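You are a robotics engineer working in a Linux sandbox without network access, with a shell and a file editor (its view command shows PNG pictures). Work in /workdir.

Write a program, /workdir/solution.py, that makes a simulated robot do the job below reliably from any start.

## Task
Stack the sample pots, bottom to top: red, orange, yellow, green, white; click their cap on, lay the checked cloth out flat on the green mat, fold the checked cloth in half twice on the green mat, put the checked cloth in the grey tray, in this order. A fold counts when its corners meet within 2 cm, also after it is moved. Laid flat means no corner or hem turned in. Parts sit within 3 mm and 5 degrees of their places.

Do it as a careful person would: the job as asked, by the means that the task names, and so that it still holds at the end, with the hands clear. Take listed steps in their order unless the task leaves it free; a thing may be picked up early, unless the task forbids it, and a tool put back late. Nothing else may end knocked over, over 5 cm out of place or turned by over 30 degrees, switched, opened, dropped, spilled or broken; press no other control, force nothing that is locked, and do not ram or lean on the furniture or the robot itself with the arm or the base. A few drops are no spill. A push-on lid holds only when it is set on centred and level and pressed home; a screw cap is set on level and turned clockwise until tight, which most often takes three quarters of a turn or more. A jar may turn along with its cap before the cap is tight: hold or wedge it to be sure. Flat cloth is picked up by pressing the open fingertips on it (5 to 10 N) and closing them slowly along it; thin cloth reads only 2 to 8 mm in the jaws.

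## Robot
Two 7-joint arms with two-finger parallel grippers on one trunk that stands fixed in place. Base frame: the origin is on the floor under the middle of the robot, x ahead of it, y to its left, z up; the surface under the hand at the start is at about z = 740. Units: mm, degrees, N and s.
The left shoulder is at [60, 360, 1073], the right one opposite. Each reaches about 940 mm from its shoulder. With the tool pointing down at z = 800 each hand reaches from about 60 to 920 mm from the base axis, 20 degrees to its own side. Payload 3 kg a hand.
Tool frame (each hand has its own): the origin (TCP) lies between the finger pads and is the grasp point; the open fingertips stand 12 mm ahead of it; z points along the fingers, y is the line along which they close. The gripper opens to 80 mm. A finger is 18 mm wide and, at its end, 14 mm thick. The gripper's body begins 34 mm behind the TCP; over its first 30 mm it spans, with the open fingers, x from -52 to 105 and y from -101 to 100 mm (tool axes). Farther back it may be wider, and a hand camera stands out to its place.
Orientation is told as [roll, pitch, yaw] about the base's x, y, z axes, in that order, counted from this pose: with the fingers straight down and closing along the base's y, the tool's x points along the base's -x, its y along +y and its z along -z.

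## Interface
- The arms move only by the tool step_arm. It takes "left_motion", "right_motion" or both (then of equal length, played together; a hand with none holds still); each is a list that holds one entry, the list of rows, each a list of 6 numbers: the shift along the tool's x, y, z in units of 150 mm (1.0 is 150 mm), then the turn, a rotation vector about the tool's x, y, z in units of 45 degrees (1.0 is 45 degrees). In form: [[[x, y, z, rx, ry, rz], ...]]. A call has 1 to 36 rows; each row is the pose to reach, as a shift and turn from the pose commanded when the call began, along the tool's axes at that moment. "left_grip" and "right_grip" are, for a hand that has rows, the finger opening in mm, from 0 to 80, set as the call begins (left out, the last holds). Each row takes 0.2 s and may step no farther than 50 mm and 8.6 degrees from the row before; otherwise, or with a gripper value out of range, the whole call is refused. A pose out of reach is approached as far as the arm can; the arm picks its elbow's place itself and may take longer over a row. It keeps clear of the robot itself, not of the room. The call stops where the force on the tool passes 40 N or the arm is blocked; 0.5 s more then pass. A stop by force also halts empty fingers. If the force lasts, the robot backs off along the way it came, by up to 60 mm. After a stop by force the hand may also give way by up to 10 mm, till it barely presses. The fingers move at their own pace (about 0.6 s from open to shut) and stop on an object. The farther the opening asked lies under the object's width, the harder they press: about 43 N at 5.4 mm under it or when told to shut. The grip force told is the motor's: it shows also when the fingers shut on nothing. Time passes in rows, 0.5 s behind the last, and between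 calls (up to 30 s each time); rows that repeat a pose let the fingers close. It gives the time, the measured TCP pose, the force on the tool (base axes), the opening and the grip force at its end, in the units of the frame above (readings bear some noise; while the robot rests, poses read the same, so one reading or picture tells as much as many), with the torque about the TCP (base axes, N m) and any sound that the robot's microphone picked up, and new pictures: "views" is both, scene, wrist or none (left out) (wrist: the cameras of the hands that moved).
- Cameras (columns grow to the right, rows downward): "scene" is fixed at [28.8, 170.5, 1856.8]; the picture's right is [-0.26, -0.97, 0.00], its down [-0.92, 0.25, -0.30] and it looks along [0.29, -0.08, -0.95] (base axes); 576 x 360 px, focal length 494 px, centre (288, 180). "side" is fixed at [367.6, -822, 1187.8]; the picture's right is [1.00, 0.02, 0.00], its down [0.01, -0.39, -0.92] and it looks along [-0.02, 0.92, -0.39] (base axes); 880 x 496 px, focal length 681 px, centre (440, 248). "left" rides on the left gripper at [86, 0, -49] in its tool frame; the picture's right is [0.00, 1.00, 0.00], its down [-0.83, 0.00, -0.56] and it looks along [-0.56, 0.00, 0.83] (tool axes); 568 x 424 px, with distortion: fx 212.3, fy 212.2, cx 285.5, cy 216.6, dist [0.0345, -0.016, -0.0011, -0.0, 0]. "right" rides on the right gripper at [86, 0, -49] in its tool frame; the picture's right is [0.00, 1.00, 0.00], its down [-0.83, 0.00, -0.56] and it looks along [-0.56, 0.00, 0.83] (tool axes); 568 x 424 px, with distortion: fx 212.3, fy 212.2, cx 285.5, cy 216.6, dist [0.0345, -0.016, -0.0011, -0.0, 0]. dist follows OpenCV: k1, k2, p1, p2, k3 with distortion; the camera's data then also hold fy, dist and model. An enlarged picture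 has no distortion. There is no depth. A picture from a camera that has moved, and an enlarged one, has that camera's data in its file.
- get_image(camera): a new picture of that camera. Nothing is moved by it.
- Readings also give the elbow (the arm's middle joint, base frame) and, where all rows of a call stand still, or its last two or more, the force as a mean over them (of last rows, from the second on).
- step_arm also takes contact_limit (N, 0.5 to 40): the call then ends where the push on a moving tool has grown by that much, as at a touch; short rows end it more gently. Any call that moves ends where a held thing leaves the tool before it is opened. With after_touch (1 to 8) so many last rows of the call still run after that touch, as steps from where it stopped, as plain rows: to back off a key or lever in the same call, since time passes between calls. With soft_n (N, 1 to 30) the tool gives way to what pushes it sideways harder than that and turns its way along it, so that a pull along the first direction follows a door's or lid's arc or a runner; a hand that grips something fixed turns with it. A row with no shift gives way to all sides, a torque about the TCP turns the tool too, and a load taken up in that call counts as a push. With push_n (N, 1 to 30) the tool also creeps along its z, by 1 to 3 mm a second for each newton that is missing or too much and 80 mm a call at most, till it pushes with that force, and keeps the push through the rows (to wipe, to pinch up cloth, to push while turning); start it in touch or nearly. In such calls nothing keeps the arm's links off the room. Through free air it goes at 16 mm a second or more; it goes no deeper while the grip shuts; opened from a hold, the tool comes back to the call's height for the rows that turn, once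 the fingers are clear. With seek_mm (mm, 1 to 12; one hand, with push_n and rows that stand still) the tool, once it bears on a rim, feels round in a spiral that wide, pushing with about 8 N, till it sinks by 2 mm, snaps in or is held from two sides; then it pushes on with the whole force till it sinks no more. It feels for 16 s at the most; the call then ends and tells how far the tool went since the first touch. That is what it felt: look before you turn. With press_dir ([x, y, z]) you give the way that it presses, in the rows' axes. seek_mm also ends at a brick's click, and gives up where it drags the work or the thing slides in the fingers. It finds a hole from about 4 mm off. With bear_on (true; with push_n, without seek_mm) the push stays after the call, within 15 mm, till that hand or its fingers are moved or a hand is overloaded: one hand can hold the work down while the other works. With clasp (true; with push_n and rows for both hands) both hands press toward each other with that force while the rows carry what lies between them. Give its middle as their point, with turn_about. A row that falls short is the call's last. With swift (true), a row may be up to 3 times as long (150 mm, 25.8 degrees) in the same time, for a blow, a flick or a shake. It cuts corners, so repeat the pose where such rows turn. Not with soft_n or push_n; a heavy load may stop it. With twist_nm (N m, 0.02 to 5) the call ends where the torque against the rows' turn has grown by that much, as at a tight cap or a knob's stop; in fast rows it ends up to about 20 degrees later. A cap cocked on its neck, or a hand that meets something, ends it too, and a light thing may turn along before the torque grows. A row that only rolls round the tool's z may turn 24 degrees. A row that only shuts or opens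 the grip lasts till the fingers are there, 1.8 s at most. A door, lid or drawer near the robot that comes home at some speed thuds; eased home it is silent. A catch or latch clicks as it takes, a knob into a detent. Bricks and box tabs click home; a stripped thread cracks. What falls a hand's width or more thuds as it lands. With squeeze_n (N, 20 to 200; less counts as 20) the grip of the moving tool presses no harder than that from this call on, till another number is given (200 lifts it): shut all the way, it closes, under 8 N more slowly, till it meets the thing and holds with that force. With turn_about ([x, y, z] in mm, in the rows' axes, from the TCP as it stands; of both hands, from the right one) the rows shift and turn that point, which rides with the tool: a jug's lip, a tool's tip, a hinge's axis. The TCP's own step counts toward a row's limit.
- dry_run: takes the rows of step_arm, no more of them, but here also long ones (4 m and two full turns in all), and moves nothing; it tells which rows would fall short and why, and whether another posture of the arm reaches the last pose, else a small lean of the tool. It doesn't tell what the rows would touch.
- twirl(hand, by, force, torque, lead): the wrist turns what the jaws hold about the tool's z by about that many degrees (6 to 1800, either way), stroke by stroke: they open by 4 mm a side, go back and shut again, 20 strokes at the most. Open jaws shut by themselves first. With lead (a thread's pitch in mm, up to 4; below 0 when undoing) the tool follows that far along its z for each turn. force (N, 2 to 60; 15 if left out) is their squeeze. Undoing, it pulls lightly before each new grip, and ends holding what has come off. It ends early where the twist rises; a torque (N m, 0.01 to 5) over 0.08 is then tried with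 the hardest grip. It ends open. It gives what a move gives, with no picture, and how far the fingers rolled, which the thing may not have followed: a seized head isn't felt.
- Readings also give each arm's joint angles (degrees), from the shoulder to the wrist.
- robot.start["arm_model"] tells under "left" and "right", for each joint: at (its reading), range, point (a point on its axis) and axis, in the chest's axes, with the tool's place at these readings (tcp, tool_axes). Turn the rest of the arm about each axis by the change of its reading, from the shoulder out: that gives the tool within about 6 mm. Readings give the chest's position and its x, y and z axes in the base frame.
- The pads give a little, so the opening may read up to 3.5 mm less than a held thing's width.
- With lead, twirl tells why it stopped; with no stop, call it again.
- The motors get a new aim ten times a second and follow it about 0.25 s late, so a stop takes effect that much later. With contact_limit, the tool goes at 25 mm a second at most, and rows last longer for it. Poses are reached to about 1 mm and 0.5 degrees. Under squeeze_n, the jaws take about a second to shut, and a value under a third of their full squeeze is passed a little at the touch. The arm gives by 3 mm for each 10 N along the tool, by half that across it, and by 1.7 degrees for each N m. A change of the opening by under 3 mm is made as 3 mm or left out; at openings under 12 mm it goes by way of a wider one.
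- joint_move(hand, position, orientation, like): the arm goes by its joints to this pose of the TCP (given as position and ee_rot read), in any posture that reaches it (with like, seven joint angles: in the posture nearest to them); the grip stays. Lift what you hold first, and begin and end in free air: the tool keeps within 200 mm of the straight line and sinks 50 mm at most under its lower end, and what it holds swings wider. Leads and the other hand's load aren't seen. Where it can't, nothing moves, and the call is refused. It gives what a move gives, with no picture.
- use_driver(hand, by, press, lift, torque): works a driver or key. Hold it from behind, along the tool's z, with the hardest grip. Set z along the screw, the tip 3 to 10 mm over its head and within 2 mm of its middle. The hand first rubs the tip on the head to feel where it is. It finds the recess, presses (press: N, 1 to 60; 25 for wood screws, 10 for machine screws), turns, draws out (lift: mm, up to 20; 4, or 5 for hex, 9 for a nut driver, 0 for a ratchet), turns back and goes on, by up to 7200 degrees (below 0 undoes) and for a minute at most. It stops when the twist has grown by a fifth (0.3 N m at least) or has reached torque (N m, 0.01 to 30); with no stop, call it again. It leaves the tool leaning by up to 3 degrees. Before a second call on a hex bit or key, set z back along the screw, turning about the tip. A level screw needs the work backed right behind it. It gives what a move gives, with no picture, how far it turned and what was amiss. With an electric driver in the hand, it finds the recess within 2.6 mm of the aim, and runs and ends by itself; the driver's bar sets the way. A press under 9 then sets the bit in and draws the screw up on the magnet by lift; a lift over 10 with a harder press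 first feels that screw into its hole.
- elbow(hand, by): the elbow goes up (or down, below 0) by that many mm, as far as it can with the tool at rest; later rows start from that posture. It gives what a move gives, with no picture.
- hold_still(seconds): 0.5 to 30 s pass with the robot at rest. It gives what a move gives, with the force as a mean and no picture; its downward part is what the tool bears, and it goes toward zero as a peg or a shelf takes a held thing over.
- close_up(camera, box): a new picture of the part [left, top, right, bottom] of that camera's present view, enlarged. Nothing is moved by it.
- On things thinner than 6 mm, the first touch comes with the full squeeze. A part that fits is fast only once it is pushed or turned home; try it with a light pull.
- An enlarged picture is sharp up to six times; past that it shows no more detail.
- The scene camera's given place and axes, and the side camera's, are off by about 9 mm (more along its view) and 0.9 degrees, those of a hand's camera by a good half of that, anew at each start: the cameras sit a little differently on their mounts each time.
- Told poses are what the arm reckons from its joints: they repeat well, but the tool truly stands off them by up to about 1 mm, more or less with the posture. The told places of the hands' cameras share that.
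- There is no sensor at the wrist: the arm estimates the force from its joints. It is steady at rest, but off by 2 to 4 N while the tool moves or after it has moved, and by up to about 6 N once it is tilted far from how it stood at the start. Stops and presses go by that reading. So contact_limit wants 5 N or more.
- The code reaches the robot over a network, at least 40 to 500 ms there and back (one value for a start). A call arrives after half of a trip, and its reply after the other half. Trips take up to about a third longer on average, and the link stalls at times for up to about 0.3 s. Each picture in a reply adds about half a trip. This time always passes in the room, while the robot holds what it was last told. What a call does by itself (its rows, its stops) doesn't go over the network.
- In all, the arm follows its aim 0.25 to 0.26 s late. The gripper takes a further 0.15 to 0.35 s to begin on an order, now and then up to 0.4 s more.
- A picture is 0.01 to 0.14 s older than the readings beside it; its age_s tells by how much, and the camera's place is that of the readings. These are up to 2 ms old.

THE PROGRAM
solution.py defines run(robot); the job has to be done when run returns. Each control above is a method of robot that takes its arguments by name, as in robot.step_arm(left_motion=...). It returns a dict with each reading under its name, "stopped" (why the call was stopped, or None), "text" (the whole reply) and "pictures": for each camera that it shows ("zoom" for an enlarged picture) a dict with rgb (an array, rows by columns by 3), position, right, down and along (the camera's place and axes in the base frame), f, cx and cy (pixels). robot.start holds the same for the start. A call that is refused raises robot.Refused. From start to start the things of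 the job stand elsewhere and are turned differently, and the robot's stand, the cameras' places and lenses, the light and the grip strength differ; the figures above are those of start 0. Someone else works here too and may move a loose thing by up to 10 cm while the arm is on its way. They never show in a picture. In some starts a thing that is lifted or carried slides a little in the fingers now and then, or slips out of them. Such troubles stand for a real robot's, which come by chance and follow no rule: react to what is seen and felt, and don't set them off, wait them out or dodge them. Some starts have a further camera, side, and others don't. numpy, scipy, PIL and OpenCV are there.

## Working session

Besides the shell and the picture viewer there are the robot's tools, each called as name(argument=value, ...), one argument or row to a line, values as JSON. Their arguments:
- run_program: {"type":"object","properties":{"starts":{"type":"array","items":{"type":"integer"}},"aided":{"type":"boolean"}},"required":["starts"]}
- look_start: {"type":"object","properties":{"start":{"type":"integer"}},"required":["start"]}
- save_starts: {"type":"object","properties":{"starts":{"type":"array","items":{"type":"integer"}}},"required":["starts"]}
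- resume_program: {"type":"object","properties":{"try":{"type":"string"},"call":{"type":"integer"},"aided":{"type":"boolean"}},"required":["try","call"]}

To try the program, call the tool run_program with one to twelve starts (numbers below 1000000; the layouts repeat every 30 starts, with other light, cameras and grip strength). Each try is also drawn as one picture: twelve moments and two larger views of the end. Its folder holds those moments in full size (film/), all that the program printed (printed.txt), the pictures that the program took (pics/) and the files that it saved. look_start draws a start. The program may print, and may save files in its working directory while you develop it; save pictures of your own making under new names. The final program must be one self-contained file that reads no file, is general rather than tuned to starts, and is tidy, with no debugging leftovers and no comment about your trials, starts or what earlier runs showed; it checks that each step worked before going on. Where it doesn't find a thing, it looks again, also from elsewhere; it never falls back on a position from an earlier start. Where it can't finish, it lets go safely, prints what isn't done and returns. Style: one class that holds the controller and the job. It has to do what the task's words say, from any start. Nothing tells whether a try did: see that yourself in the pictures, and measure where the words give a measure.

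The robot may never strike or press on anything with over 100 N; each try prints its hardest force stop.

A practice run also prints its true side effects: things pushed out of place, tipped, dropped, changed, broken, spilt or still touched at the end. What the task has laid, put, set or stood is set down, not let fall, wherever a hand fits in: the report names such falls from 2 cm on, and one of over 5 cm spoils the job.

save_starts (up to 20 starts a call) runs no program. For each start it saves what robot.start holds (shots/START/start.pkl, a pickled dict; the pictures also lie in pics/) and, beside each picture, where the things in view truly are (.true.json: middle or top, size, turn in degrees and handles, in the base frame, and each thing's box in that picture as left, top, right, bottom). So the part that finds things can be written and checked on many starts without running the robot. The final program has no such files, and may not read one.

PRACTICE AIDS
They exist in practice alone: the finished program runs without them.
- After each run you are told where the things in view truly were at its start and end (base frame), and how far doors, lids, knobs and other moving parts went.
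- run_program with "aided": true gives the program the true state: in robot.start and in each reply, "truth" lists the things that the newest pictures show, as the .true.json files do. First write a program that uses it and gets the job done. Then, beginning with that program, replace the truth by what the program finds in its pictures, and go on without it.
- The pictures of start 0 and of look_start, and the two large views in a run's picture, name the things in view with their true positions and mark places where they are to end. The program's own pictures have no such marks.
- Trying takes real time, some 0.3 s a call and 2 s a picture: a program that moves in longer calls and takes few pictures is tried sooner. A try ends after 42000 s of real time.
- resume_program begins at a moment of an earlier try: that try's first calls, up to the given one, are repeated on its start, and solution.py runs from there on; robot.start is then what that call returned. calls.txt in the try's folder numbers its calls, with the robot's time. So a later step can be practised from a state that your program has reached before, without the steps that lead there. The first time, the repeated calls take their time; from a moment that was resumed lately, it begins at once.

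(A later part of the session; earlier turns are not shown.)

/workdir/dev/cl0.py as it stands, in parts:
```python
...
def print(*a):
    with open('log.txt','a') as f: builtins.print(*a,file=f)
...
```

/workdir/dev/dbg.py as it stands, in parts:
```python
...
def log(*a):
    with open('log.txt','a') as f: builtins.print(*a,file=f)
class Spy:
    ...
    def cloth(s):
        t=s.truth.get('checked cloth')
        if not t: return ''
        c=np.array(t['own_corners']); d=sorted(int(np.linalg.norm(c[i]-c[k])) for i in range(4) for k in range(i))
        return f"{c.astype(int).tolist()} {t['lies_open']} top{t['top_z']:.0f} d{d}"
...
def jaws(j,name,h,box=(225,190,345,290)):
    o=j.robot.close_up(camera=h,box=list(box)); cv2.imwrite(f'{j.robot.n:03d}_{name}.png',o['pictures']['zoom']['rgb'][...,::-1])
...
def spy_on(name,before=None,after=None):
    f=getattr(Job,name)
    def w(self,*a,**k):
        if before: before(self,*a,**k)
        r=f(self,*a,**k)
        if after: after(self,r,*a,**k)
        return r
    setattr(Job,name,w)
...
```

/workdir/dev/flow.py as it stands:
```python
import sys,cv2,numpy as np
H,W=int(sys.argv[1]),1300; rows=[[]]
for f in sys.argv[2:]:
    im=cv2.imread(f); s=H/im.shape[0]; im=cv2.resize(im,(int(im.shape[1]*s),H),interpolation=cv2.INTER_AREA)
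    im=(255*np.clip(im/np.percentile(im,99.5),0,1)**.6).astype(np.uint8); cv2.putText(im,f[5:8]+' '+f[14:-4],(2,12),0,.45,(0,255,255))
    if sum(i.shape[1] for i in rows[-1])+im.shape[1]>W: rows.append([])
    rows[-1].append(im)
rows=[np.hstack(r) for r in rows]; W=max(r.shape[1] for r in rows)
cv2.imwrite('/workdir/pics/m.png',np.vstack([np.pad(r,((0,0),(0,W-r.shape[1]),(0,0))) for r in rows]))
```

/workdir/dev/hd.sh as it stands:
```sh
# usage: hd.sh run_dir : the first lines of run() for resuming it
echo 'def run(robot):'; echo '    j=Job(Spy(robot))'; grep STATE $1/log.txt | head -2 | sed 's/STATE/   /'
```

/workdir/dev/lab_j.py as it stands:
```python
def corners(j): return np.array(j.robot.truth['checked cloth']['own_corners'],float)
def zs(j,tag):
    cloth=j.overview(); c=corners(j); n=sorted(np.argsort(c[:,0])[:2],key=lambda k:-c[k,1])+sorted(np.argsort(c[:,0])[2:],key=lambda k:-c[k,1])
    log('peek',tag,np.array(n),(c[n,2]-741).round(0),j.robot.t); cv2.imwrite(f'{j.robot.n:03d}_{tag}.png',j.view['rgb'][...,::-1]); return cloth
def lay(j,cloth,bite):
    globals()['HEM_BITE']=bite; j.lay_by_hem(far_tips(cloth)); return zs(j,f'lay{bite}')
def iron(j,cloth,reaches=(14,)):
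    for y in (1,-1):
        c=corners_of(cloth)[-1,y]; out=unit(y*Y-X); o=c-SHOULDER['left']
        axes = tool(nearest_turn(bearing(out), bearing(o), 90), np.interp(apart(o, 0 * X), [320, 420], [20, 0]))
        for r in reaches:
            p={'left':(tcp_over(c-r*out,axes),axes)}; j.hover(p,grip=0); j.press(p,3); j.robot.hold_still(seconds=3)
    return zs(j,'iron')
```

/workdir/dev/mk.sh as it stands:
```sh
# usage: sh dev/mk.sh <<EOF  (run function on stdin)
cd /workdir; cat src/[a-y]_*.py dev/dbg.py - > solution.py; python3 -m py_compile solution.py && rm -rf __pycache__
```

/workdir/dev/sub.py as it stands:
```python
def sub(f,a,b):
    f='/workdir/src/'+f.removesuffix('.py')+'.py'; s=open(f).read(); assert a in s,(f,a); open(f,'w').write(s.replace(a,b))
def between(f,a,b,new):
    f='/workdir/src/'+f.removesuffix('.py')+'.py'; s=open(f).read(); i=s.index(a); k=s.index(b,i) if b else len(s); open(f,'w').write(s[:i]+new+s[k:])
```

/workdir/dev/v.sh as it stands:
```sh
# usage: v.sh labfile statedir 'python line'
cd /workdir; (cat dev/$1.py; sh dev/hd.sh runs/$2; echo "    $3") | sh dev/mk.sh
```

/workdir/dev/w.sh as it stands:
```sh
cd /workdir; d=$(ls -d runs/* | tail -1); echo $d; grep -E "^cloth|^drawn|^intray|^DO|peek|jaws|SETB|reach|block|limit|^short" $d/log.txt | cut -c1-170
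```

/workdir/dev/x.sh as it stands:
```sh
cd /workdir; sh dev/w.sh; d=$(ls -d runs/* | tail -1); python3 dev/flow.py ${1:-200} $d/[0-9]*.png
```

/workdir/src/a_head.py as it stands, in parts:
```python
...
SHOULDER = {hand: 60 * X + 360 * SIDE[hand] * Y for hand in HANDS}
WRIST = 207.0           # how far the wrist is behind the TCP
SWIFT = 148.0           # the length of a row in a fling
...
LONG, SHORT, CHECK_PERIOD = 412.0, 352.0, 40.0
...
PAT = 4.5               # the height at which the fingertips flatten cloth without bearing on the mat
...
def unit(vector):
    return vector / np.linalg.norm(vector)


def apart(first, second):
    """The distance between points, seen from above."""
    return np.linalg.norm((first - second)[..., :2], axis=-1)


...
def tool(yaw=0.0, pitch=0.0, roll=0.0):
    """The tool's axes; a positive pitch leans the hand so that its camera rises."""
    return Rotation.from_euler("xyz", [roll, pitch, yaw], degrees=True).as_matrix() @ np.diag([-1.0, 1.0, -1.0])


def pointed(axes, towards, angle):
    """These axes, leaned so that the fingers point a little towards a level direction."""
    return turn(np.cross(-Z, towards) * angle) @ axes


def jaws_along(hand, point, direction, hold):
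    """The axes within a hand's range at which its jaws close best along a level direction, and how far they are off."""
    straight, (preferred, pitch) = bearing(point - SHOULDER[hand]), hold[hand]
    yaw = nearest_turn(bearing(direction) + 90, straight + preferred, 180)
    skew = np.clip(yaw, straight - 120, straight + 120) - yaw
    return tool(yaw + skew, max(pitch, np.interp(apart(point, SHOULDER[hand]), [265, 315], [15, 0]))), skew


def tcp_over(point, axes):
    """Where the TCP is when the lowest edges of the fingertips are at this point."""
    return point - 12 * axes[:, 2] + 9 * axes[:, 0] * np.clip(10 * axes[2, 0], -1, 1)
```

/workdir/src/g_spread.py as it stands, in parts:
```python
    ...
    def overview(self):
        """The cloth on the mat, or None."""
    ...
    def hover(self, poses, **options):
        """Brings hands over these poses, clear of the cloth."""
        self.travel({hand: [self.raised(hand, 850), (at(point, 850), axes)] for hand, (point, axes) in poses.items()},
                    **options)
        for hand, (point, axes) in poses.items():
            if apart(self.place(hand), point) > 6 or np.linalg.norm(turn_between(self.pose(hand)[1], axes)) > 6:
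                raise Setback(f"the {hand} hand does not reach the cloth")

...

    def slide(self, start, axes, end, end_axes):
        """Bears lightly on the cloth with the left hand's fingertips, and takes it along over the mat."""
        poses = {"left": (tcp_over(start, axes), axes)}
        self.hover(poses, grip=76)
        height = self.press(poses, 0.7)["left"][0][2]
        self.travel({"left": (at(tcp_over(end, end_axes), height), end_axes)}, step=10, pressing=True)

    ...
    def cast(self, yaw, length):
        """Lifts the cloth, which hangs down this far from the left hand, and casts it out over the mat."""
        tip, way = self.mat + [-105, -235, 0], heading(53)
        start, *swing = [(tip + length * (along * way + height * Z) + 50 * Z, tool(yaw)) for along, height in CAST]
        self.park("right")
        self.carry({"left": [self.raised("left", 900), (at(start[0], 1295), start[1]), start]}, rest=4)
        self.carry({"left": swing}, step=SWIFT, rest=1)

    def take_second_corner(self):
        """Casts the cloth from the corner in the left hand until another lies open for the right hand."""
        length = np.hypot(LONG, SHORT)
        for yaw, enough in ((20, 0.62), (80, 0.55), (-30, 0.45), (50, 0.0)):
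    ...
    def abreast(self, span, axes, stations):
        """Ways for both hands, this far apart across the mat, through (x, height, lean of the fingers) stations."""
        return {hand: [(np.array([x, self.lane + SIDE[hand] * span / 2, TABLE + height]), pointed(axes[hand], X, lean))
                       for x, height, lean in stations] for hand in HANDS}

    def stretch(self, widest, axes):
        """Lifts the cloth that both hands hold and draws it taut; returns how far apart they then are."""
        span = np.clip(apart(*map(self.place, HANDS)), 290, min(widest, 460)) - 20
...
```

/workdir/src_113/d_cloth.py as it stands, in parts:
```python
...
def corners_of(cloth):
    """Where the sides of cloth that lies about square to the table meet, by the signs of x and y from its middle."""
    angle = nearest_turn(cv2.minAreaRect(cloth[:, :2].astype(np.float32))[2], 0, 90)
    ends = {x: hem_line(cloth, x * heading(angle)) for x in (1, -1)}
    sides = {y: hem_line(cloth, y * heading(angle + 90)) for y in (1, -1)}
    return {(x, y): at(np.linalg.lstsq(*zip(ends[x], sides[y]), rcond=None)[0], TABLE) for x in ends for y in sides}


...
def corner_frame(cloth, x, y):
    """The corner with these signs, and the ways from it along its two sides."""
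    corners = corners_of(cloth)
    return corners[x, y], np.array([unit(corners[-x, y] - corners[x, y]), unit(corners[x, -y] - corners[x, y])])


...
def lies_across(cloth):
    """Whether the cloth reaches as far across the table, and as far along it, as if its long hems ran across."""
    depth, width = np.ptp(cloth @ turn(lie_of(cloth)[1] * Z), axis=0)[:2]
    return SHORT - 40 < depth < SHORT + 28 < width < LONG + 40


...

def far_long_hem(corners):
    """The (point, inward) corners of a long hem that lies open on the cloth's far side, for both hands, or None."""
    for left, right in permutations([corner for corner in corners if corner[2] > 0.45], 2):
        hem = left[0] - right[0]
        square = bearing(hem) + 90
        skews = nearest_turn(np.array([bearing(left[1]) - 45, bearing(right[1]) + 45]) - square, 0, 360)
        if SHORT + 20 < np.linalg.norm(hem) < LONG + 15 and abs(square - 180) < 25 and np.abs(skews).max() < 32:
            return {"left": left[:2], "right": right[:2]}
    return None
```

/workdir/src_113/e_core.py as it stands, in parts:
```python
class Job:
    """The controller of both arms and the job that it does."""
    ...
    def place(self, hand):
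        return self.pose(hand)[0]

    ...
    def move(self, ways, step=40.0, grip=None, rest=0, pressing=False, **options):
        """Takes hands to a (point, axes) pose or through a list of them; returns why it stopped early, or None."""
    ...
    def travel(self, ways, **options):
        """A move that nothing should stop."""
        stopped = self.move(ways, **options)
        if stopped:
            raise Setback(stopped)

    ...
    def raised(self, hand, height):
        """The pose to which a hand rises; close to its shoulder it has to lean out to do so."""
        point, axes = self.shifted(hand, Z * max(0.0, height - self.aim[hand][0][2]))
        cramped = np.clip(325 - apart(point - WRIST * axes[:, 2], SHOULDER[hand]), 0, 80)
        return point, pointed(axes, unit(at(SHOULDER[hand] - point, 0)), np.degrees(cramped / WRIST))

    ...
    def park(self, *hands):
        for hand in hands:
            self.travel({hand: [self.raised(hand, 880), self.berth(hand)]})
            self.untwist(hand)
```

resume_program(
  try="081_start153",
  call=104,
  aided=true,
)

```text
start 153: the program ran to its end; ended at 389 s after 115 calls; force stops 1, the hardest at 48 N; side effects: none; picture: runs/114_start153/film.png
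truly, at the start (base frame, mm): red sample pot middle [405.0, -154.0, 760.0], turned -146.0 degrees; orange sample pot middle [307.0, -307.0, 760.0], turned 158.0 degrees; yellow sample pot middle [388.0, -306.0, 760.0], turned -86.0 degrees; green sample pot middle [391.0, -233.0, 760.0], turned -90.0 degrees; white sample pot middle [314.0, -147.0, 760.0], turned 46.0 degrees; black pot cap middle [312.0, -230.0, 748.0], turned 179.0 degrees; checked cloth middle [459.0, 93.0, 766.0], its own corners [[442.0, 54.0, 741.0], [490.0, -5.0, 743.0], [411.0, 75.0, 766.0], [412.0, 249.0, 741.0]], 16% lying open; green mat top [498.0, 195.0, 740.0], turned -90.0 degrees; grey tray top [573.0, -245.0, 744.0], turned -90.0 degrees; grey tray middle [573.0, -245.0, 755.0], turned -90.0 degrees
truly, at the end (base frame, mm): red sample pot middle [405.0, -154.0, 760.0], turned -146.0 degrees; orange sample pot middle [307.0, -307.0, 760.0], turned 158.0 degrees; yellow sample pot middle [388.0, -306.0, 760.0], turned -86.0 degrees; green sample pot middle [391.0, -233.0, 760.0], turned -90.0 degrees; white sample pot middle [314.0, -147.0, 760.0], turned 46.0 degrees; black pot cap middle [312.0, -230.0, 748.0], turned 179.0 degrees; checked cloth middle [478.0, 242.0, 741.0], its own corners [[311.0, 39.0, 743.0], [645.0, 43.0, 741.0], [647.0, 451.0, 741.0], [308.0, 426.0, 755.0]], 98% lying open; green mat top [498.0, 195.0, 740.0], turned -90.0 degrees; grey tray top [573.0, -245.0, 744.0], turned -90.0 degrees; grey tray middle [573.0, -245.0, 755.0], turned -90.0 degrees
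```

```bash
cd /workdir; sh dev/x.sh 260
```

```text
runs/114_start153
cloth 1.026 [421 411 357 359] 0.996 [9, 5, 4] [[649, 35, 742], [295, 33, 741], [291, 439, 747], [631, 443, 750]] 1.0 top750 d[340, 354, 406, 408, 530, 539]
peek s [2 1 3 0] [6. 0. 9. 1.] 175.6
DO lay
cloth 1.011 [422 407 367 344] 0.992 [12, 8, 6] [[308, 43, 746], [651, 43, 742], [646, 457, 742], [299, 436, 747]] 0.98 top756 d[343, 347, 393, 414, 527, 534]
peek lay30 [3 0 2 1] [6. 5. 1. 1.] 229.5
#37 240.8 press<iron l[293.4 434.3 757. ] [-0.3 19.9 44.7] F-2.3 o9.9 g0 j3=-5  stopped in row 3 (left hand): the force on the tool passed its limit at 48 N 
cloth 1.02 [423 409 366 349] 0.993 [10, 7, 6] [[306, 40, 744], [651, 45, 742], [644, 459, 742], [295, 435, 748]] 0.99 top752 d[345, 349, 395, 414, 528, 538]
peek iron [3 0 2 1] [7. 3. 1. 1.] 261.7
DO lay
cloth 1.006 [422 402 358 360] 0.984 [14, 13, 8] [[661, 44, 744], [319, 50, 755], [313, 434, 758], [648, 449, 744]] 0.97 top758 d[335, 342, 384, 405, 517, 522]
peek lay55 [2 1 3 0] [17. 14.  3.  3.] 326.9
DO lay
cloth 1.02 [421 408 362 356] 0.991 [15, 13, 9] [[311, 39, 743], [645, 43, 741], [647, 451, 741], [308, 426, 755]] 0.98 top755 d[334, 340, 387, 408, 510, 531]
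peek lay55 [3 0 2 1] [14.  2.  0.  0.] 388.5
```

View /workdir/pics/m.png

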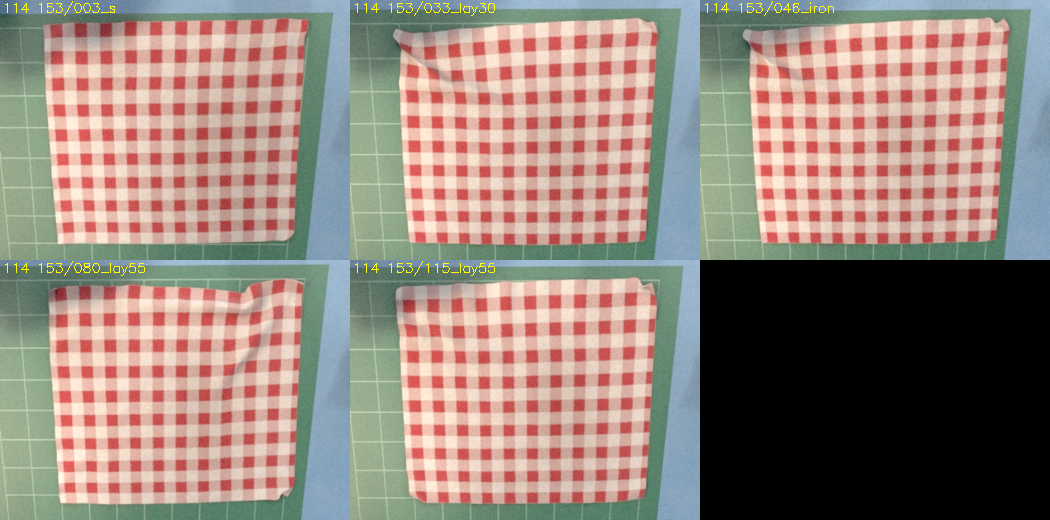

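```bash
cd /workdir; cp src_113/*.py src/; cat >> dev/lab_j.py <<'E'
def low(j,c,y,tag):
    out=unit(y*Y-X); yaw=135 if y<0 else 45
    a=tool(yaw-180 if y<0 else yaw,0)
    j.travel({'left':[j.raised('left',850),(c+110*Z,a),(c+45*Z-12*out,a)]},grip=80); jaws(j,tag,'left',(215,150,355,270))
def uncurl(j,cloth,ys=(1,-1),inset=6,w=26,to=14,look=True):
    for y in ys:
        c=corners_of(cloth)[-1,y]; out=unit(y*Y-X)
        axes=jaws_along('left',c,out,{'left':(0,0)})[0]
        P=lambda r,h:(tcp_over(c-(inset+w/2+r)*out+h*Z,axes),axes)
        j.hover({'left':P(45,0)},grip=w,squeeze_n=200)
        if look: j.travel({'left':P(0,28)}); jaws(j,'pre','left',(205,160,365,290))
        j.travel({'left':P(45,16)},step=25); j.travel({'left':[P(45,6),P(0,6)]},step=6)
        j.move({'left':P(0,-7)},step=1.5,contact_limit=5,pressing=True)
        h=j.place('left')[2]-P(0,0)[0][2]-1.5
        j.move({'left':P(0,h)},pressing=True)
        for o in (w-5,to): j.move({'left':P((w-o)/2,h)},grip=o,pressing=True)
        if look: jaws(j,'shut','left',(205,190,365,320))
        j.move({'left':P(0,h+1)},grip=w,pressing=True,rest=2)
        j.travel({'left':P(0,28)})
        if look: jaws(j,'post','left',(205,160,365,290))
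    return zs(j,'uncurl')
E
sh dev/v.sh lab_j 113_start182 'c=zs(j,"s"); c=uncurl(j,c)'
```

```text
(no output)
```

resume_program(
  try="113_start182",
  call=277,
  aided=true,
)

```text
start 182: the program ran to its end; ended at 526 s after 32 calls; force stops 0; side effects: none; picture: runs/115_start182/film.png
truly, at the start (base frame, mm): red sample pot middle [412.0, -65.0, 760.0], turned -89.0 degrees; orange sample pot middle [296.0, -201.0, 760.0], turned 169.0 degrees; yellow sample pot middle [384.0, -217.0, 760.0], turned -98.0 degrees; green sample pot middle [394.0, -142.0, 760.0], turned -94.0 degrees; white sample pot middle [321.0, -20.0, 760.0], turned 100.0 degrees; black pot cap middle [318.0, -118.0, 748.0], turned -10.0 degrees; checked cloth middle [439.0, 298.0, 764.0], its own corners [[417.0, 273.0, 741.0], [472.0, 198.0, 742.0], [375.0, 268.0, 753.0], [394.0, 463.0, 742.0]], 16% lying open; green mat top [498.0, 295.0, 740.0], turned -90.0 degrees; grey tray top [573.0, -145.0, 744.0], turned -90.0 degrees; grey tray middle [573.0, -145.0, 755.0], turned -90.0 degrees
truly, at the end (base frame, mm): red sample pot middle [751.0, -217.0, 760.0], turned -168.0 degrees; orange sample pot middle [752.0, -217.0, 794.0], turned 105.0 degrees; yellow sample pot middle [751.0, -217.0, 828.0], turned -178.0 degrees; green sample pot middle [751.0, -216.0, 862.0], turned -145.0 degrees; white sample pot middle [752.0, -216.0, 896.0], turned 49.0 degrees; black pot cap middle [752.0, -216.0, 919.0], turned -60.0 degrees; checked cloth middle [473.0, 272.0, 741.0], its own corners [[301.0, 63.0, 741.0], [654.0, 70.0, 742.0], [646.0, 479.0, 743.0], [297.0, 469.0, 756.0]], 100% lying open; green mat top [498.0, 295.0, 740.0], turned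 -90.0 degrees; grey tray top [573.0, -145.0, 744.0], turned -90.0 degrees; grey tray middle [573.0, -145.0, 755.0], turned -90.0 degrees
```

```bash
cd /workdir; sh dev/x.sh 240
```

```text
runs/115_start182
cloth 1.029 [417 418 359 355] 0.997 [7, 5, 4] [[303, 66, 748], [654, 69, 742], [647, 480, 743], [301, 464, 758]] 1.0 top758 d[346, 351, 398, 411, 529, 538]
peek s [3 0 2 1] [17.  7.  2.  1.] 488.9
cloth 1.029 [417 418 357 357] 0.998 [6, 5, 3] [[301, 63, 741], [654, 70, 742], [646, 479, 743], [297, 469, 756]] 1.0 top756 d[349, 353, 406, 409, 535, 540]
peek uncurl [3 0 2 1] [15.  0.  2.  1.] 526.0
```

View /workdir/pics/m.png

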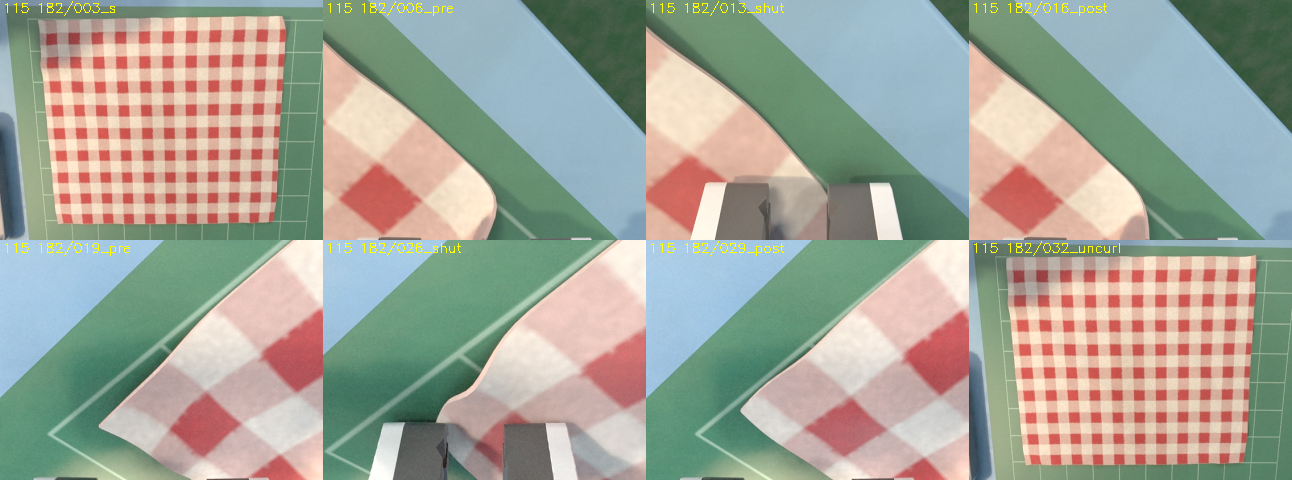

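```bash
cd /workdir; sed -i 's/(205,160,365,290)/(195,190,375,360)/g; s/(205,190,365,320)/(195,230,375,400)/' dev/lab_j.py
sh dev/v.sh lab_j 113_start182 'c=j.overview(); c=uncurl(j,c,(1,),inset=7,w=32,to=13); c=uncurl(j,c,(1,),inset=7,w=32,to=13)'
```

```text
(no output)
```

resume_program(
  try="113_start182",
  call=277,
  aided=true,
)

```text
start 182: the program ran to its end; ended at 528 s after 35 calls; force stops 1, the hardest at 54 N; side effects: none; picture: runs/116_start182/film.png
truly, at the start (base frame, mm): red sample pot middle [412.0, -65.0, 760.0], turned -89.0 degrees; orange sample pot middle [296.0, -201.0, 760.0], turned 169.0 degrees; yellow sample pot middle [384.0, -217.0, 760.0], turned -98.0 degrees; green sample pot middle [394.0, -142.0, 760.0], turned -94.0 degrees; white sample pot middle [321.0, -20.0, 760.0], turned 100.0 degrees; black pot cap middle [318.0, -118.0, 748.0], turned -10.0 degrees; checked cloth middle [439.0, 298.0, 764.0], its own corners [[417.0, 273.0, 741.0], [472.0, 198.0, 742.0], [375.0, 268.0, 753.0], [394.0, 463.0, 742.0]], 16% lying open; green mat top [498.0, 295.0, 740.0], turned -90.0 degrees; grey tray top [573.0, -145.0, 744.0], turned -90.0 degrees; grey tray middle [573.0, -145.0, 755.0], turned -90.0 degrees
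truly, at the end (base frame, mm): red sample pot middle [751.0, -217.0, 760.0], turned -168.0 degrees; orange sample pot middle [752.0, -217.0, 794.0], turned 105.0 degrees; yellow sample pot middle [751.0, -217.0, 828.0], turned -178.0 degrees; green sample pot middle [751.0, -216.0, 862.0], turned -145.0 degrees; white sample pot middle [752.0, -216.0, 896.0], turned 49.0 degrees; black pot cap middle [752.0, -216.0, 919.0], turned -60.0 degrees; checked cloth middle [473.0, 274.0, 741.0], its own corners [[301.0, 67.0, 748.0], [653.0, 71.0, 742.0], [646.0, 481.0, 742.0], [294.0, 479.0, 746.0]], 100% lying open; green mat top [498.0, 295.0, 740.0], turned -90.0 degrees; grey tray top [573.0, -145.0, 744.0], turned -90.0 degrees; grey tray middle [573.0, -145.0, 755.0], turned -90.0 degrees
```

```bash
cd /workdir; sh dev/x.sh 260
```

```text
runs/116_start182
cloth 1.028 [417 418 359 355] 0.996 [8, 5, 4] [[303, 66, 748], [654, 69, 742], [647, 480, 743], [301, 464, 758]] 1.0 top758 d[346, 351, 398, 411, 529, 538]
cloth 1.028 [418 418 358 356] 0.997 [5, 4, 3] [[303, 66, 748], [654, 69, 742], [647, 480, 743], [296, 477, 746]] 1.0 top748 d[351, 351, 411, 411, 538, 542]
peek uncurl [3 0 2 1] [5. 7. 2. 1.] 508.4
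#28 521.4 uncurl<run l[306.3 458.4 755.6] [ 0.  14.7 45.4] F2.0 o12.7 g0 j3=-9  stopped in row 1 (left hand): the force on the tool passed its limit at 54 N 
cloth 1.029 [417 419 358 355] 0.998 [6, 4, 4] [[301, 67, 748], [653, 71, 742], [646, 481, 742], [294, 479, 746]] 1.0 top748 d[352, 352, 410, 412, 538, 543]
peek uncurl [3 0 2 1] [5. 7. 1. 1.] 527.7
```

View /workdir/pics/m.png

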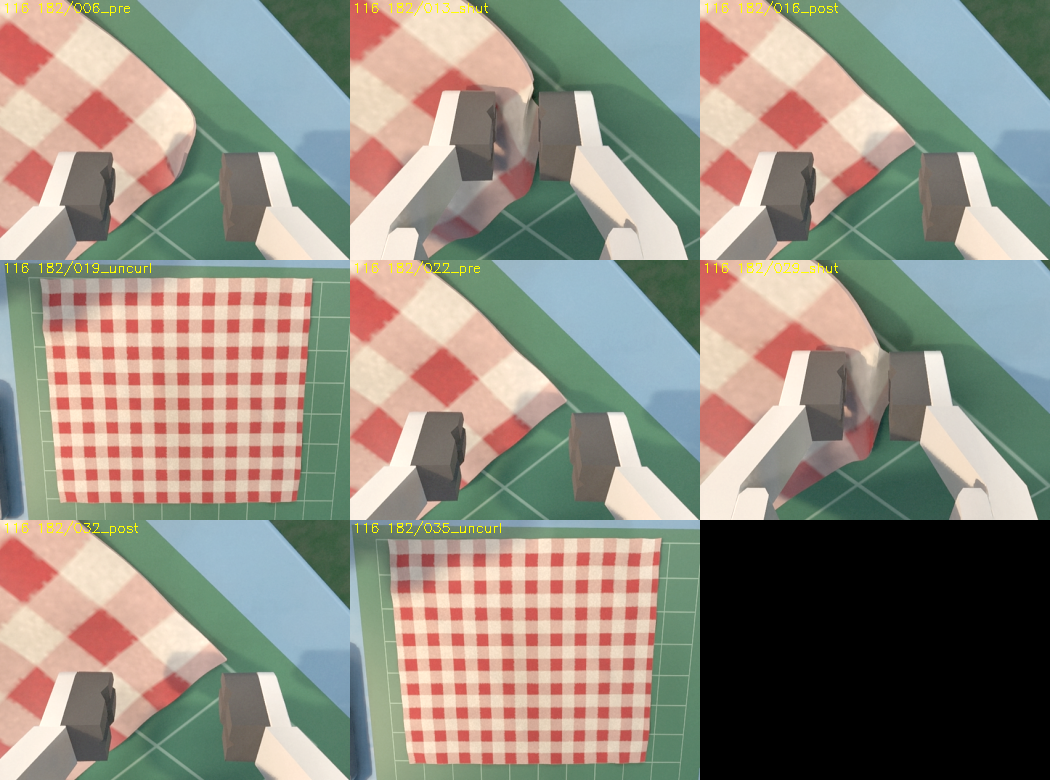

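```bash
cd /workdir; grep -h "uncurl<" runs/115_*/log.txt runs/116_*/log.txt | cut -c1-110 | awk '{$2="";$3="";print}' | sed -n '4,9p;13,18p;23,28p;32,37p'; grep -h "press<iron" runs/114_*/log.txt | cut -c1-100; cat dev/pin.py | head -20
```

```text
#9   l[300.6 461.1 755.7] [ 0.1 15.3 44.9] F0.0 o26.0 g0 j3=-9 stopped in row 5 (left hand):
#10   l[300.7 462.3 755.1] [-0.3 14.9 44.8] F4.6 o26.0 g0 j3=-8
#11   l[302.2 461.3 755. ] [-0.2 14.8 44.9] F19.1 o21.2 g0 j3=-8
#12   l[304.8 458.6 755.6] [ 0. 14.9 44.9] F0.8 o14.3 g0 j3=-8
#14   l[299.8 462.5 755.5] [ 0. 14.9 44.9] F0.1 o26.2 g0 j3=-8
#15   l[300.2 462.4 781.2] [ 0. 14.9 44.9] F-1.3 o26.2 g0 j3=-15
#22   l[314.3 75.6 753.6] [ 0.1 -0.4 -45. ] F2.0 o26.2 g0 j3=11 stopped in row 5 (left hand)
#23   l[314.5 75.3 753.4] [ 0.1 0.2 -45. ] F2.6 o26.2 g0 j3=12
#24   l[316.6 76.4 753.5] [ 0. 0. -44.9] F5.9 o20.5 g0 j3=12
#25   l[319.1 78.8 753.3] [ -0.1 -0.1 -44.8] F6.9 o13.8 g0 j3=12
#27   l[314.1 74.8 753.4] [ 0.2 0.2 -44.8] F4.3 o25.8 g0 j3=12
#28   l[314.4 74.6 779.8] [ 0.2 0.2 -44.8] F-0.8 o25.8 g0 j3=20
#10   l[303.8 460. 755.2] [ 0.1 14.8 45.4] F1.9 o32.0 g0 j3=-8
#11   l[304.8 458.3 755.3] [ 0.2 14.9 45.4] F2.6 o26.7 g0 j3=-8
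#12   l[310.4 452.7 755.5] [ 0. 14.7 45.2] F0.9 o12.2 g0 j3=-8
#14   l[303.7 459.7 755.3] [ 0.3 14.9 45.3] F0.8 o31.7 g0 j3=-9
#15   l[303.2 459.5 781.3] [ 0.5 15. 45.3] F-2.0 o31.7 g0 j3=-16
#21   l[304.1 460.4 781.7] [ 0. 15.2 44.9] F0.0 o31.7 g0 j3=-16
#26   l[304.5 460.4 754.9] [-0.3 14.6 45.3] F14.6 o31.7 g0 j3=-9
#27   l[306. 458.7 755.1] [ 0. 14.7 45.4] F2.3 o26.7 g0 j3=-9
#28   l[306.3 458.4 755.6] [ 0. 14.7 45.4] F2.0 o12.7 g0 j3=-9 stopped in row 1 (left hand):
#30   l[305.6 460.5 755.4] [ 0. 14.6 45.4] F0.7 o31.5 g0 j3=-9
#31   l[305. 459.9 781.4] [ 0.1 14.7 44.9] F-0.6 o31.7 g0 j3=-16
#35 236.5 press<iron l[292.8 434.7 768.3] [ 0.1 20.  44.9] F-1.1 o0.0 g20 j3=-8 
#36 239.1 press<iron l[292.2 433.9 756.9] [ 0.1 20.  44.9] F0.2 o0.0 g20 j3=-6 stopped in row 10 (le
#37 240.8 press<iron l[293.4 434.3 757. ] [-0.3 19.9 44.7] F-2.3 o9.9 g0 j3=-5  stopped in row 3 (le
#40 249.5 press<iron l[318.4  53.2 764.4] [  0.3   2.9 -44.9] F-2.1 o1.0 g0 j3=10 
#41 251.8 press<iron l[318.3  53.4 755.1] [  0.3   2.8 -44.9] F-1.0 o1.0 g0 j3=9  stopped in row 9 (
#42 254.0 press<iron l[318.4  52.3 754.8] [ -0.2   2.4 -45. ] F3.7 o0.0 g0 j3=9 
import glob,re,sys,numpy as np
# pinch statistics: hand r yaw start-opening force -> final opening
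for d in sys.argv[1:]:
    out=[]; cur={}
    L=open(d+'/log.txt').read().split('\n')
    for i,l in enumerate(L):
        hs={m[0]:(np.array(m[1].split(),float),float(m[2].split()[2]),float(m[3]),float(m[4]),m[5]) for m in re.findall(r' ([lr])\[([^\]]*)\] \[([^\]]*)\] F(\S+) o(\S+) g(\S+)',l)}
        low=bool(hs) and min(v[0][2] for v in hs.values())<800
        if ' pinch<' in l and low:
            for h,v in hs.items(): cur.setdefault(h,[]).append(v+(('L' if 'left the tool' in l else 'S' if 'limit' in l else '') if '('+h in l else '',))
        else:
            for h,v in cur.items(): out.append(f"{h}{np.hypot(v[0][0][0]-60,v[0][0][1]-(360 if h=='l' else -360)):.0f} {v[0][3]+5:.0f} z{v[0][0][2]-740:.0f} F{v[0][2]:.0f}{''.join(x[5] for x in v)}>{v[-1][3]}g{v[-1][4]}")
            cur={}
    print(d[5:],'; '.join(out))
```

```bash
cd /workdir; cat > dev/fg.py <<'E'
import sys,re,numpy as np
# lays: mat y, duration of the swing and of the draw-back, j3 of both arms, share open after, far corners' x
for d in sys.argv[1:]:
    L=open(d+'/log.txt').read().split('\n'); my=re.search(r'j.mat=np.array\(\[\S+ (\d+)',' '.join(L)); out=[]
    for i,l in enumerate(L):
        if l.startswith(('DO lay','DO tips')):
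            try:
                k=next(k for k in range(i,len(L)) if 'carry<fling' in L[k]); t=[float(L[k+n].split()[1]) for n in range(3)]
                m=next(m for m in L[k:] if m.startswith('cloth')); c=np.array(eval(re.search(r'\[\[.*\]\]',m).group(0)))
                far=sorted(c[np.argsort(c[:,0])[2:]].tolist(),key=lambda p:-p[1])
                out.append(f"{t[1]-t[0]:.1f}/{t[2]-t[1]:.1f} j{re.findall(r'j3=(\S+)',L[k+1])[1]} {int(100*float(re.search(r'\]\] ([\d.]+)',m).group(1)))} x{far[0][0]},{far[1][0]}")
            except Exception as e: pass
    print(d[5:8],d[-3:],my and my.group(1),' | '.join(out[:5]))
E
python3 dev/fg.py runs/113_* runs/081_* | sort -k3,3; grep -n "carry<fling\|stretch<lay" runs/113_start187/log.txt | sed -n 7,10p | cut -c1-220; grep -n "carry<fling\|stretch<lay" runs/113_start193/log.txt | sed -n 7,10p | cut -c1-220
```

```text
081 160 192 2.6/1.6 j36 98 x641,656 | 2.7/1.7 j48 98 x619,655
113 190 194 2.4/1.6 j38 99 x656,647 | 2.6/2.5 j37 99 x643,657
081 153 196 2.2/1.4 j31 100 x631,649 | 2.4/1.4 j41 97 x688,707 | 2.5/1.4 j48 89 x632,579 | 2.3/1.3 j37 96 x649,610
081 155 292 2.5/1.5 j28 98 x637,664 | 2.5/1.6 j148 100 x639,644 | 2.6/1.8 j38 99 x648,606 | 2.6/1.6 j38 99 x645,635 | 3.2/1.5 j38 100 x652,619
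113 182 292 2.2/1.6 j41 93 x652,654 | 2.5/1.4 j38 100 x647,654
113 192 292 2.3/1.5 j41 99 x644,645
081 150 293 2.4/1.5 j46 98 x647,641
113 184 293 2.3/1.3 j42 94 x638,614 | 2.4/1.5 j38 97 x641,635 | 2.3/1.3 j36 98 x648,648 | 2.3/1.4 j55 92 x636,623 | 2.4/1.4 j37 96 x626,630
113 185 293 2.5/1.5 j55 97 x608,644 | 2.6/1.6 j37 96 x588,656 | 2.5/1.5 j35 97 x608,643 | 2.4/1.8 j34 98 x586,657 | 2.6/1.6 j35 98 x604,651
113 193 293 2.8/1.8 j44 99 x650,654
113 194 294 3.1/1.5 j47 99 x650,648 | 2.4/1.4 j55 96 x646,626
081 152 295 2.4/1.5 j31 99 x654,645 | 2.5/1.5 j148 98 x644,659
081 154 295 2.4/1.4 j23 82 x641,553 | 2.3/1.3 j42 97 x647,645 | 2.4/1.3 j46 78 x627,617 | 2.4/1.4 j38 96 x621,647
081 156 295 2.4/1.4 j44 99 x635,653 | 2.2/1.4 j38 99 x637,657 | 2.4/1.4 j38 100 x639,639 | 2.4/1.4 j38 100 x642,651
113 186 295 2.3/1.4 j51 99 x652,642 | 2.2/1.4 j38 98 x640,653
081 151 297 2.8/1.6 j44 99 x643,646
081 158 342 2.5/1.5 j30 99 x648,652 | 2.6/1.5 j45 98 x645,656
081 159 343 2.7/1.8 j32 100 x650,646
113 189 343 2.4/1.9 j20 77 x619,577 | 2.6/1.6 j37 99 x640,648 | 2.7/1.8 j37 99 x652,650
113 188 345 3.4/1.8 j39 97 x646,637 | 2.7/1.8 j52 98 x642,657 | 3.5/2.0 j37 97 x624,664
081 139 393 
113 191 393 2.9/1.5 j31 82 x632,569 | 2.8/1.5 j44 79 x513,604 | 2.9/1.5 j39 64 x544,493 | 3.6/2.3 j53 80 x570,573
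113 187 394 3.3/1.7 j33 82 x586,602 | 3.2/1.7 j45 89 x600,613 | 3.1/1.7 j39 89 x621,602 | 3.1/1.9 j40 90 x599,611
081 157 395 1.8/5.8 j25 79 x594,581 | 2.7/1.5 j38 83 x607,570 | 2.8/1.5 j50 83 x592,589 | 2.7/1.3 j41 84 x559,607 | 2.8/1.4 j39 80 x517,598
216:#219 439.3 stretch<lay_by_hem l[ 420.1  526.3 1179.6] [ 0. 15. 48.] F0.1 o2.7 g5 j3=-2 r[ 421.   157.5 1179.7] [  0.1  -0.1 129.5] F1.1 o2.0 g22 j3=44 
218:#220 441.2 carry<fling l[ 404.6  522.1 1136.4] [ 0. 15. 48.] F1.0 o2.7 g5 j3=-0 r[ 406.2  162.  1137.2] [  0.1  -0.1 129.5] F0.5 o2.0 g22 j3=45 
219:#221 444.5 carry<fling l[425.  521.6 789.5] [ 0.1 14.9 48. ] F0.8 o2.7 g6 j3=-1 r[424.9 161.7 790.6] [  0.    0.  129.6] F0.7 o2.0 g22 j3=33 
220:#222 446.2 carry<fling l[350.3 522.1 772.2] [ 0.  14.7 47.9] F0.2 o2.7 g5 j3=-2 r[350.2 161.2 772.7] [  0.    0.1 129.6] F0.8 o2.0 g22 j3=33 
212:#215 447.5 stretch<lay_by_hem l[ 419.9  454.5 1179.4] [ 0.  15.  48.1] F-0.9 o2.6 g19 j3=-6 r[ 419.6   85.  1179.1] [ -0.1   0.  129.8] F-1.4 o1.9 g21 j3=75 
214:#216 449.4 carry<fling l[ 404.8  450.7 1136.6] [ 0.  15.  48.1] F0.3 o2.6 g18 j3=-6 r[ 404.2   88.8 1136.4] [ -0.1   0.  129.8] F-1.8 o1.9 g20 j3=76 
215:#217 452.2 carry<fling l[424.  450.7 789.9] [-0.1 15.  48.1] F-1.0 o2.6 g19 j3=-4 r[424.5  89.2 789.9] [  0.   -0.1 130.1] F-0.5 o1.9 g20 j3=44 
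216:#218 454.0 carry<fling l[350.  450.9 771.6] [-0.1 15.  48.2] F0.1 o2.6 g19 j3=-3 r[349.8  88.8 771.2] [ -0.1   0.  130.1] F-1.0 o1.9 g21 j3=42 
```

```bash
cd /workdir; cat >> dev/lab_j.py <<'E'
def timing(j,lane,leans,hem=305):
    Job.lane=lane; axes = {"left": tool(48, 15), "right": tool(130)}; top=SHORT+45
    start,*swing=[(hem+a,h,l) for a,h,l in zip((100,190,280,370,280,120),(top,top,top,top,top-50,50),leans)]
    j.travel(j.abreast(360,axes,[(540,210,0),start])); t=j.robot.t
    j.travel(j.abreast(360,axes,swing),step=SWIFT,rest=1); log('peek',lane,leans,round(j.robot.t-t,2),j.state['right_joint angles'])
E
sh dev/v.sh lab_j 113_start182 '[timing(j,l,s) for l,s in ((270,(0,7,14,20,15,0)),(343,(0,7,14,20,15,0)),(343,(0,12,24,35,20,0)),(343,(10,20,30,40,28,5)),(343,(25,28,31,35,28,10)),(270,(0,12,24,35,20,0)),(270,(10,20,30,40,28,5)),(270,(25,28,31,35,28,10)))]'
```

```text
(no output)
```

resume_program(
  try="113_start182",
  call=277,
  aided=true,
)

```text
start 182: the program ran to its end; ended at 540 s after 16 calls; force stops 0; side effects: none; picture: runs/117_start182/film.png
truly, at the start (base frame, mm): red sample pot middle [412.0, -65.0, 760.0], turned -89.0 degrees; orange sample pot middle [296.0, -201.0, 760.0], turned 169.0 degrees; yellow sample pot middle [384.0, -217.0, 760.0], turned -98.0 degrees; green sample pot middle [394.0, -142.0, 760.0], turned -94.0 degrees; white sample pot middle [321.0, -20.0, 760.0], turned 100.0 degrees; black pot cap middle [318.0, -118.0, 748.0], turned -10.0 degrees; checked cloth middle [439.0, 298.0, 764.0], its own corners [[417.0, 273.0, 741.0], [472.0, 198.0, 742.0], [375.0, 268.0, 753.0], [394.0, 463.0, 742.0]], 16% lying open; green mat top [498.0, 295.0, 740.0], turned -90.0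 degrees; grey tray top [573.0, -145.0, 744.0], turned -90.0 degrees; grey tray middle [573.0, -145.0, 755.0], turned -90.0 degrees
truly, at the end (base frame, mm): red sample pot middle [751.0, -217.0, 760.0], turned -168.0 degrees; orange sample pot middle [752.0, -217.0, 794.0], turned 105.0 degrees; yellow sample pot middle [751.0, -217.0, 828.0], turned -178.0 degrees; green sample pot middle [751.0, -216.0, 862.0], turned -145.0 degrees; white sample pot middle [752.0, -216.0, 896.0], turned 49.0 degrees; black pot cap middle [752.0, -216.0, 919.0], turned -60.0 degrees; checked cloth middle [474.0, 272.0, 741.0], its own corners [[303.0, 66.0, 748.0], [654.0, 69.0, 742.0], [647.0, 480.0, 743.0], [301.0, 464.0, 758.0]], 100% lying open; green mat top [498.0, 295.0, 740.0], turned -90.0 degrees; grey tray top [573.0, -145.0, 744.0], turned -90.0 degrees; grey tray middle [573.0, -145.0, 755.0], turned -90.0 degrees; yellow t-shirt middle [392.0, 744.0, 770.0], its own corners (two of the hem, then the upper outer ends) [[314.0, 765.0, 742.0], [380.0, 716.0, 744.0], [379.0, 659.0, 741.0], [337.0, 834.0, 741.0]], the middle of its top edge [490.0, 720.0, 749.0], 17% lying open
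```

```bash
cd /workdir; sh dev/w.sh
```

```text
runs/117_start182
peek 270 (0, 7, 14, 20, 15, 0) 2.4 [22.5, 36.3, 27.1, 118.4, -30.4, 32.0, -58.4]
peek 343 (0, 7, 14, 20, 15, 0) 2.8 [26.7, 44.7, 29.9, 104.4, -33.3, 39.9, -54.1]
peek 343 (0, 12, 24, 35, 20, 0) 3.0 [23.8, 45.9, 33.1, 104.1, -36.8, 41.1, -52.5]
peek 343 (10, 20, 30, 40, 28, 5) 3.0 [22.0, 46.5, 35.5, 105.3, -47.3, 40.6, -44.0]
peek 343 (25, 28, 31, 35, 28, 10) 2.4 [21.5, 46.4, 36.8, 106.4, -56.3, 41.1, -36.8]
peek 270 (0, 12, 24, 35, 20, 0) 3.0 [4.7, 45.5, 45.8, 116.2, -51.3, 40.6, -46.3]
peek 270 (10, 20, 30, 40, 28, 5) 3.0 [-91.2, -39.0, 145.2, 120.0, 36.6, 28.6, -102.0]
peek 270 (25, 28, 31, 35, 28, 10) 3.9 [-96.4, -36.2, 151.4, 123.1, 23.0, 20.4, -90.8]
```

```bash
cd /workdir; python3 - <<'E'
exec(open('dev/sub.py').read())
sub('g_spread','''        """Ways for both hands, this far apart across the mat, through (x, height, lean of the fingers) stations."""
''','''        """Ways for both hands, this far apart across the mat, through (x, height, lean of the fingers) stations.

        An arm is slow when it is stretched out, so the right hand leans over where the lane is far to the left.
        """
        axes = {**axes, "right": pointed(axes["right"], Y, np.degrees(max(0, self.lane - 275) / WRIST))}
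''')
E
sh dev/v.sh lab_j 113_start182 '[timing(j,l,s) for l,s in ((343,(0,7,14,20,15,0)),(343,(0,7,14,20,15,0)),(343,(8,12,16,20,15,5)),(293,(0,7,14,20,15,0)),(293,(8,12,16,20,15,5)),(270,(0,7,14,20,15,0)),(270,(8,12,16,20,15,5)),(245,(0,7,14,20,15,0)))]'
```

```text
(no output)
```

resume_program(
  try="113_start182",
  call=277,
  aided=true,
)

```text
start 182: the program ran to its end; ended at 536 s after 16 calls; force stops 0; side effects: none; picture: runs/118_start182/film.png
truly, at the start (base frame, mm): red sample pot middle [412.0, -65.0, 760.0], turned -89.0 degrees; orange sample pot middle [296.0, -201.0, 760.0], turned 169.0 degrees; yellow sample pot middle [384.0, -217.0, 760.0], turned -98.0 degrees; green sample pot middle [394.0, -142.0, 760.0], turned -94.0 degrees; white sample pot middle [321.0, -20.0, 760.0], turned 100.0 degrees; black pot cap middle [318.0, -118.0, 748.0], turned -10.0 degrees; checked cloth middle [439.0, 298.0, 764.0], its own corners [[417.0, 273.0, 741.0], [472.0, 198.0, 742.0], [375.0, 268.0, 753.0], [394.0, 463.0, 742.0]], 16% lying open; green mat top [498.0, 295.0, 740.0], turned -90.0 degrees; grey tray top [573.0, -145.0, 744.0], turned -90.0 degrees; grey tray middle [573.0, -145.0, 755.0], turned -90.0 degrees
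truly, at the end (base frame, mm): red sample pot middle [751.0, -217.0, 760.0], turned -168.0 degrees; orange sample pot middle [752.0, -217.0, 794.0], turned 105.0 degrees; yellow sample pot middle [751.0, -217.0, 828.0], turned -178.0 degrees; green sample pot middle [751.0, -216.0, 862.0], turned -145.0 degrees; white sample pot middle [752.0, -216.0, 896.0], turned 49.0 degrees; black pot cap middle [752.0, -216.0, 919.0], turned -60.0 degrees; checked cloth middle [474.0, 272.0, 741.0], its own corners [[303.0, 66.0, 748.0], [654.0, 69.0, 742.0], [647.0, 480.0, 743.0], [301.0, 464.0, 758.0]], 100% lying open; green mat top [498.0, 295.0, 740.0], turned -90.0 degrees; grey tray top [573.0, -145.0, 744.0], turned -90.0 degrees; grey tray middle [573.0, -145.0, 755.0], turned -90.0 degrees; yellow t-shirt middle [392.0, 744.0, 770.0], its own corners (two of the hem, then the upper outer ends) [[314.0, 765.0, 742.0], [380.0, 716.0, 744.0], [379.0, 659.0, 741.0], [337.0, 834.0, 741.0]], the middle of its top edge [490.0, 720.0, 749.0], 17% lying open
```

```bash
cd /workdir; sh dev/w.sh
```

```text
runs/118_start182
peek 343 (0, 7, 14, 20, 15, 0) 2.5 [24.8, 42.2, 27.0, 116.0, -21.1, 12.3, -66.2]
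peek 343 (0, 7, 14, 20, 15, 0) 2.4 [20.7, 43.7, 30.5, 115.5, -28.4, 13.4, -61.4]
peek 343 (8, 12, 16, 20, 15, 5) 3.1 [23.4, 42.8, 26.9, 115.6, -41.2, 10.8, -49.8]
peek 293 (0, 7, 14, 20, 15, 0) 3.0 [14.0, 41.7, 36.2, 116.3, -40.5, 30.6, -52.2]
peek 293 (8, 12, 16, 20, 15, 5) 2.3 [13.5, 41.6, 36.8, 117.1, -51.5, 29.7, -43.1]
peek 270 (0, 7, 14, 20, 15, 0) 2.3 [6.7, 44.0, 43.6, 116.4, -48.9, 39.7, -47.6]
peek 270 (8, 12, 16, 20, 15, 5) 3.2 [6.4, 43.9, 44.2, 117.5, -58.1, 39.4, -39.5]
peek 245 (0, 7, 14, 20, 15, 0) 2.6 [-1.1, 45.2, 48.9, 120.0, -55.2, 41.1, -44.7]
```

```bash
cd /workdir; python3 - <<'E'
exec(open('dev/sub.py').read())
sub('g_spread','''    def slide(self''','''    def uncurl(self, tip, outward):
        """Bends back a corner that curls up from a pinch, by gathering it into a low ridge and spreading that again."""
        axes = jaws_along("left", tip, outward, {"left": (0, 0)})[0]

        def pose(inset, height):
            return tcp_over(tip - inset * outward + height * Z, axes), axes

        self.hover({"left": pose(100, 0)}, grip=32, squeeze_n=200)
        self.travel({"left": pose(100, 16)}, step=25)
        self.travel({"left": [pose(95, 6), pose(24, 6), pose(24, PAT)]}, step=7)
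        self.move({"left": pose(24, -5)}, step=0.7, contact_limit=5, pressing=True)
        height = self.place("left")[2] - pose(24, 0)[0][2] - np.interp(apart(tip, SHOULDER["left"]), [270, 400], [0.3, 1.5])
        for opening in (26, 20, 13, 32):
            self.move({"left": pose(40 - opening / 2, height)}, grip=opening, pressing=True)
        self.travel({"left": self.raised("left", 850)})

    def slide(self''')
sub('g_spread','''        self.park("right")
        self.smoothings = 0

''','''        self.park("right")
        self.smoothings, cloth = 0, self.overview()
        if cloth is not None and lies_across(cloth):
            for side in (1, -1):
                self.uncurl(*near_tip(cloth, side))

''')
sub('d_cloth','''def far_long_hem''','''def near_tip(cloth, side):
    """Where the near corner on this side would reach if it lay open, and the way out of the cloth there."""
    corner, sides = corner_frame(cloth, -1, side)
    part = cloth[apart(cloth, corner) < apart(cloth, corner).min() + 70]
    return corner + ((part - corner) @ sides.T).min(0) @ sides, -unit(sides.sum(0))


def far_long_hem''')
E
cat >> dev/dbg.py <<'E'
spy_on('uncurl',lambda j,t,o:log('DO','u',t))
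E
sed -i "s/def lay(j,cloth,bite):/def lay(j,cloth,bite=30):/" dev/lab_j.py
cat >> dev/lab_j.py <<'E'
spy_on('uncurl',lambda j,t,o:o[1]>0 and cv2.imwrite(f'{j.robot.n:03d}_raw.png',j.view['rgb'][...,::-1]))
E
sh dev/v.sh lab_j 113_start182 'c=j.overview(); [j.uncurl(*near_tip(c,s)) for s in (1,-1)]; c=zs(j,"u"); c=lay(j,c); c=lay(j,c); c=lay(j,c)'
```

```text
(no output)
```

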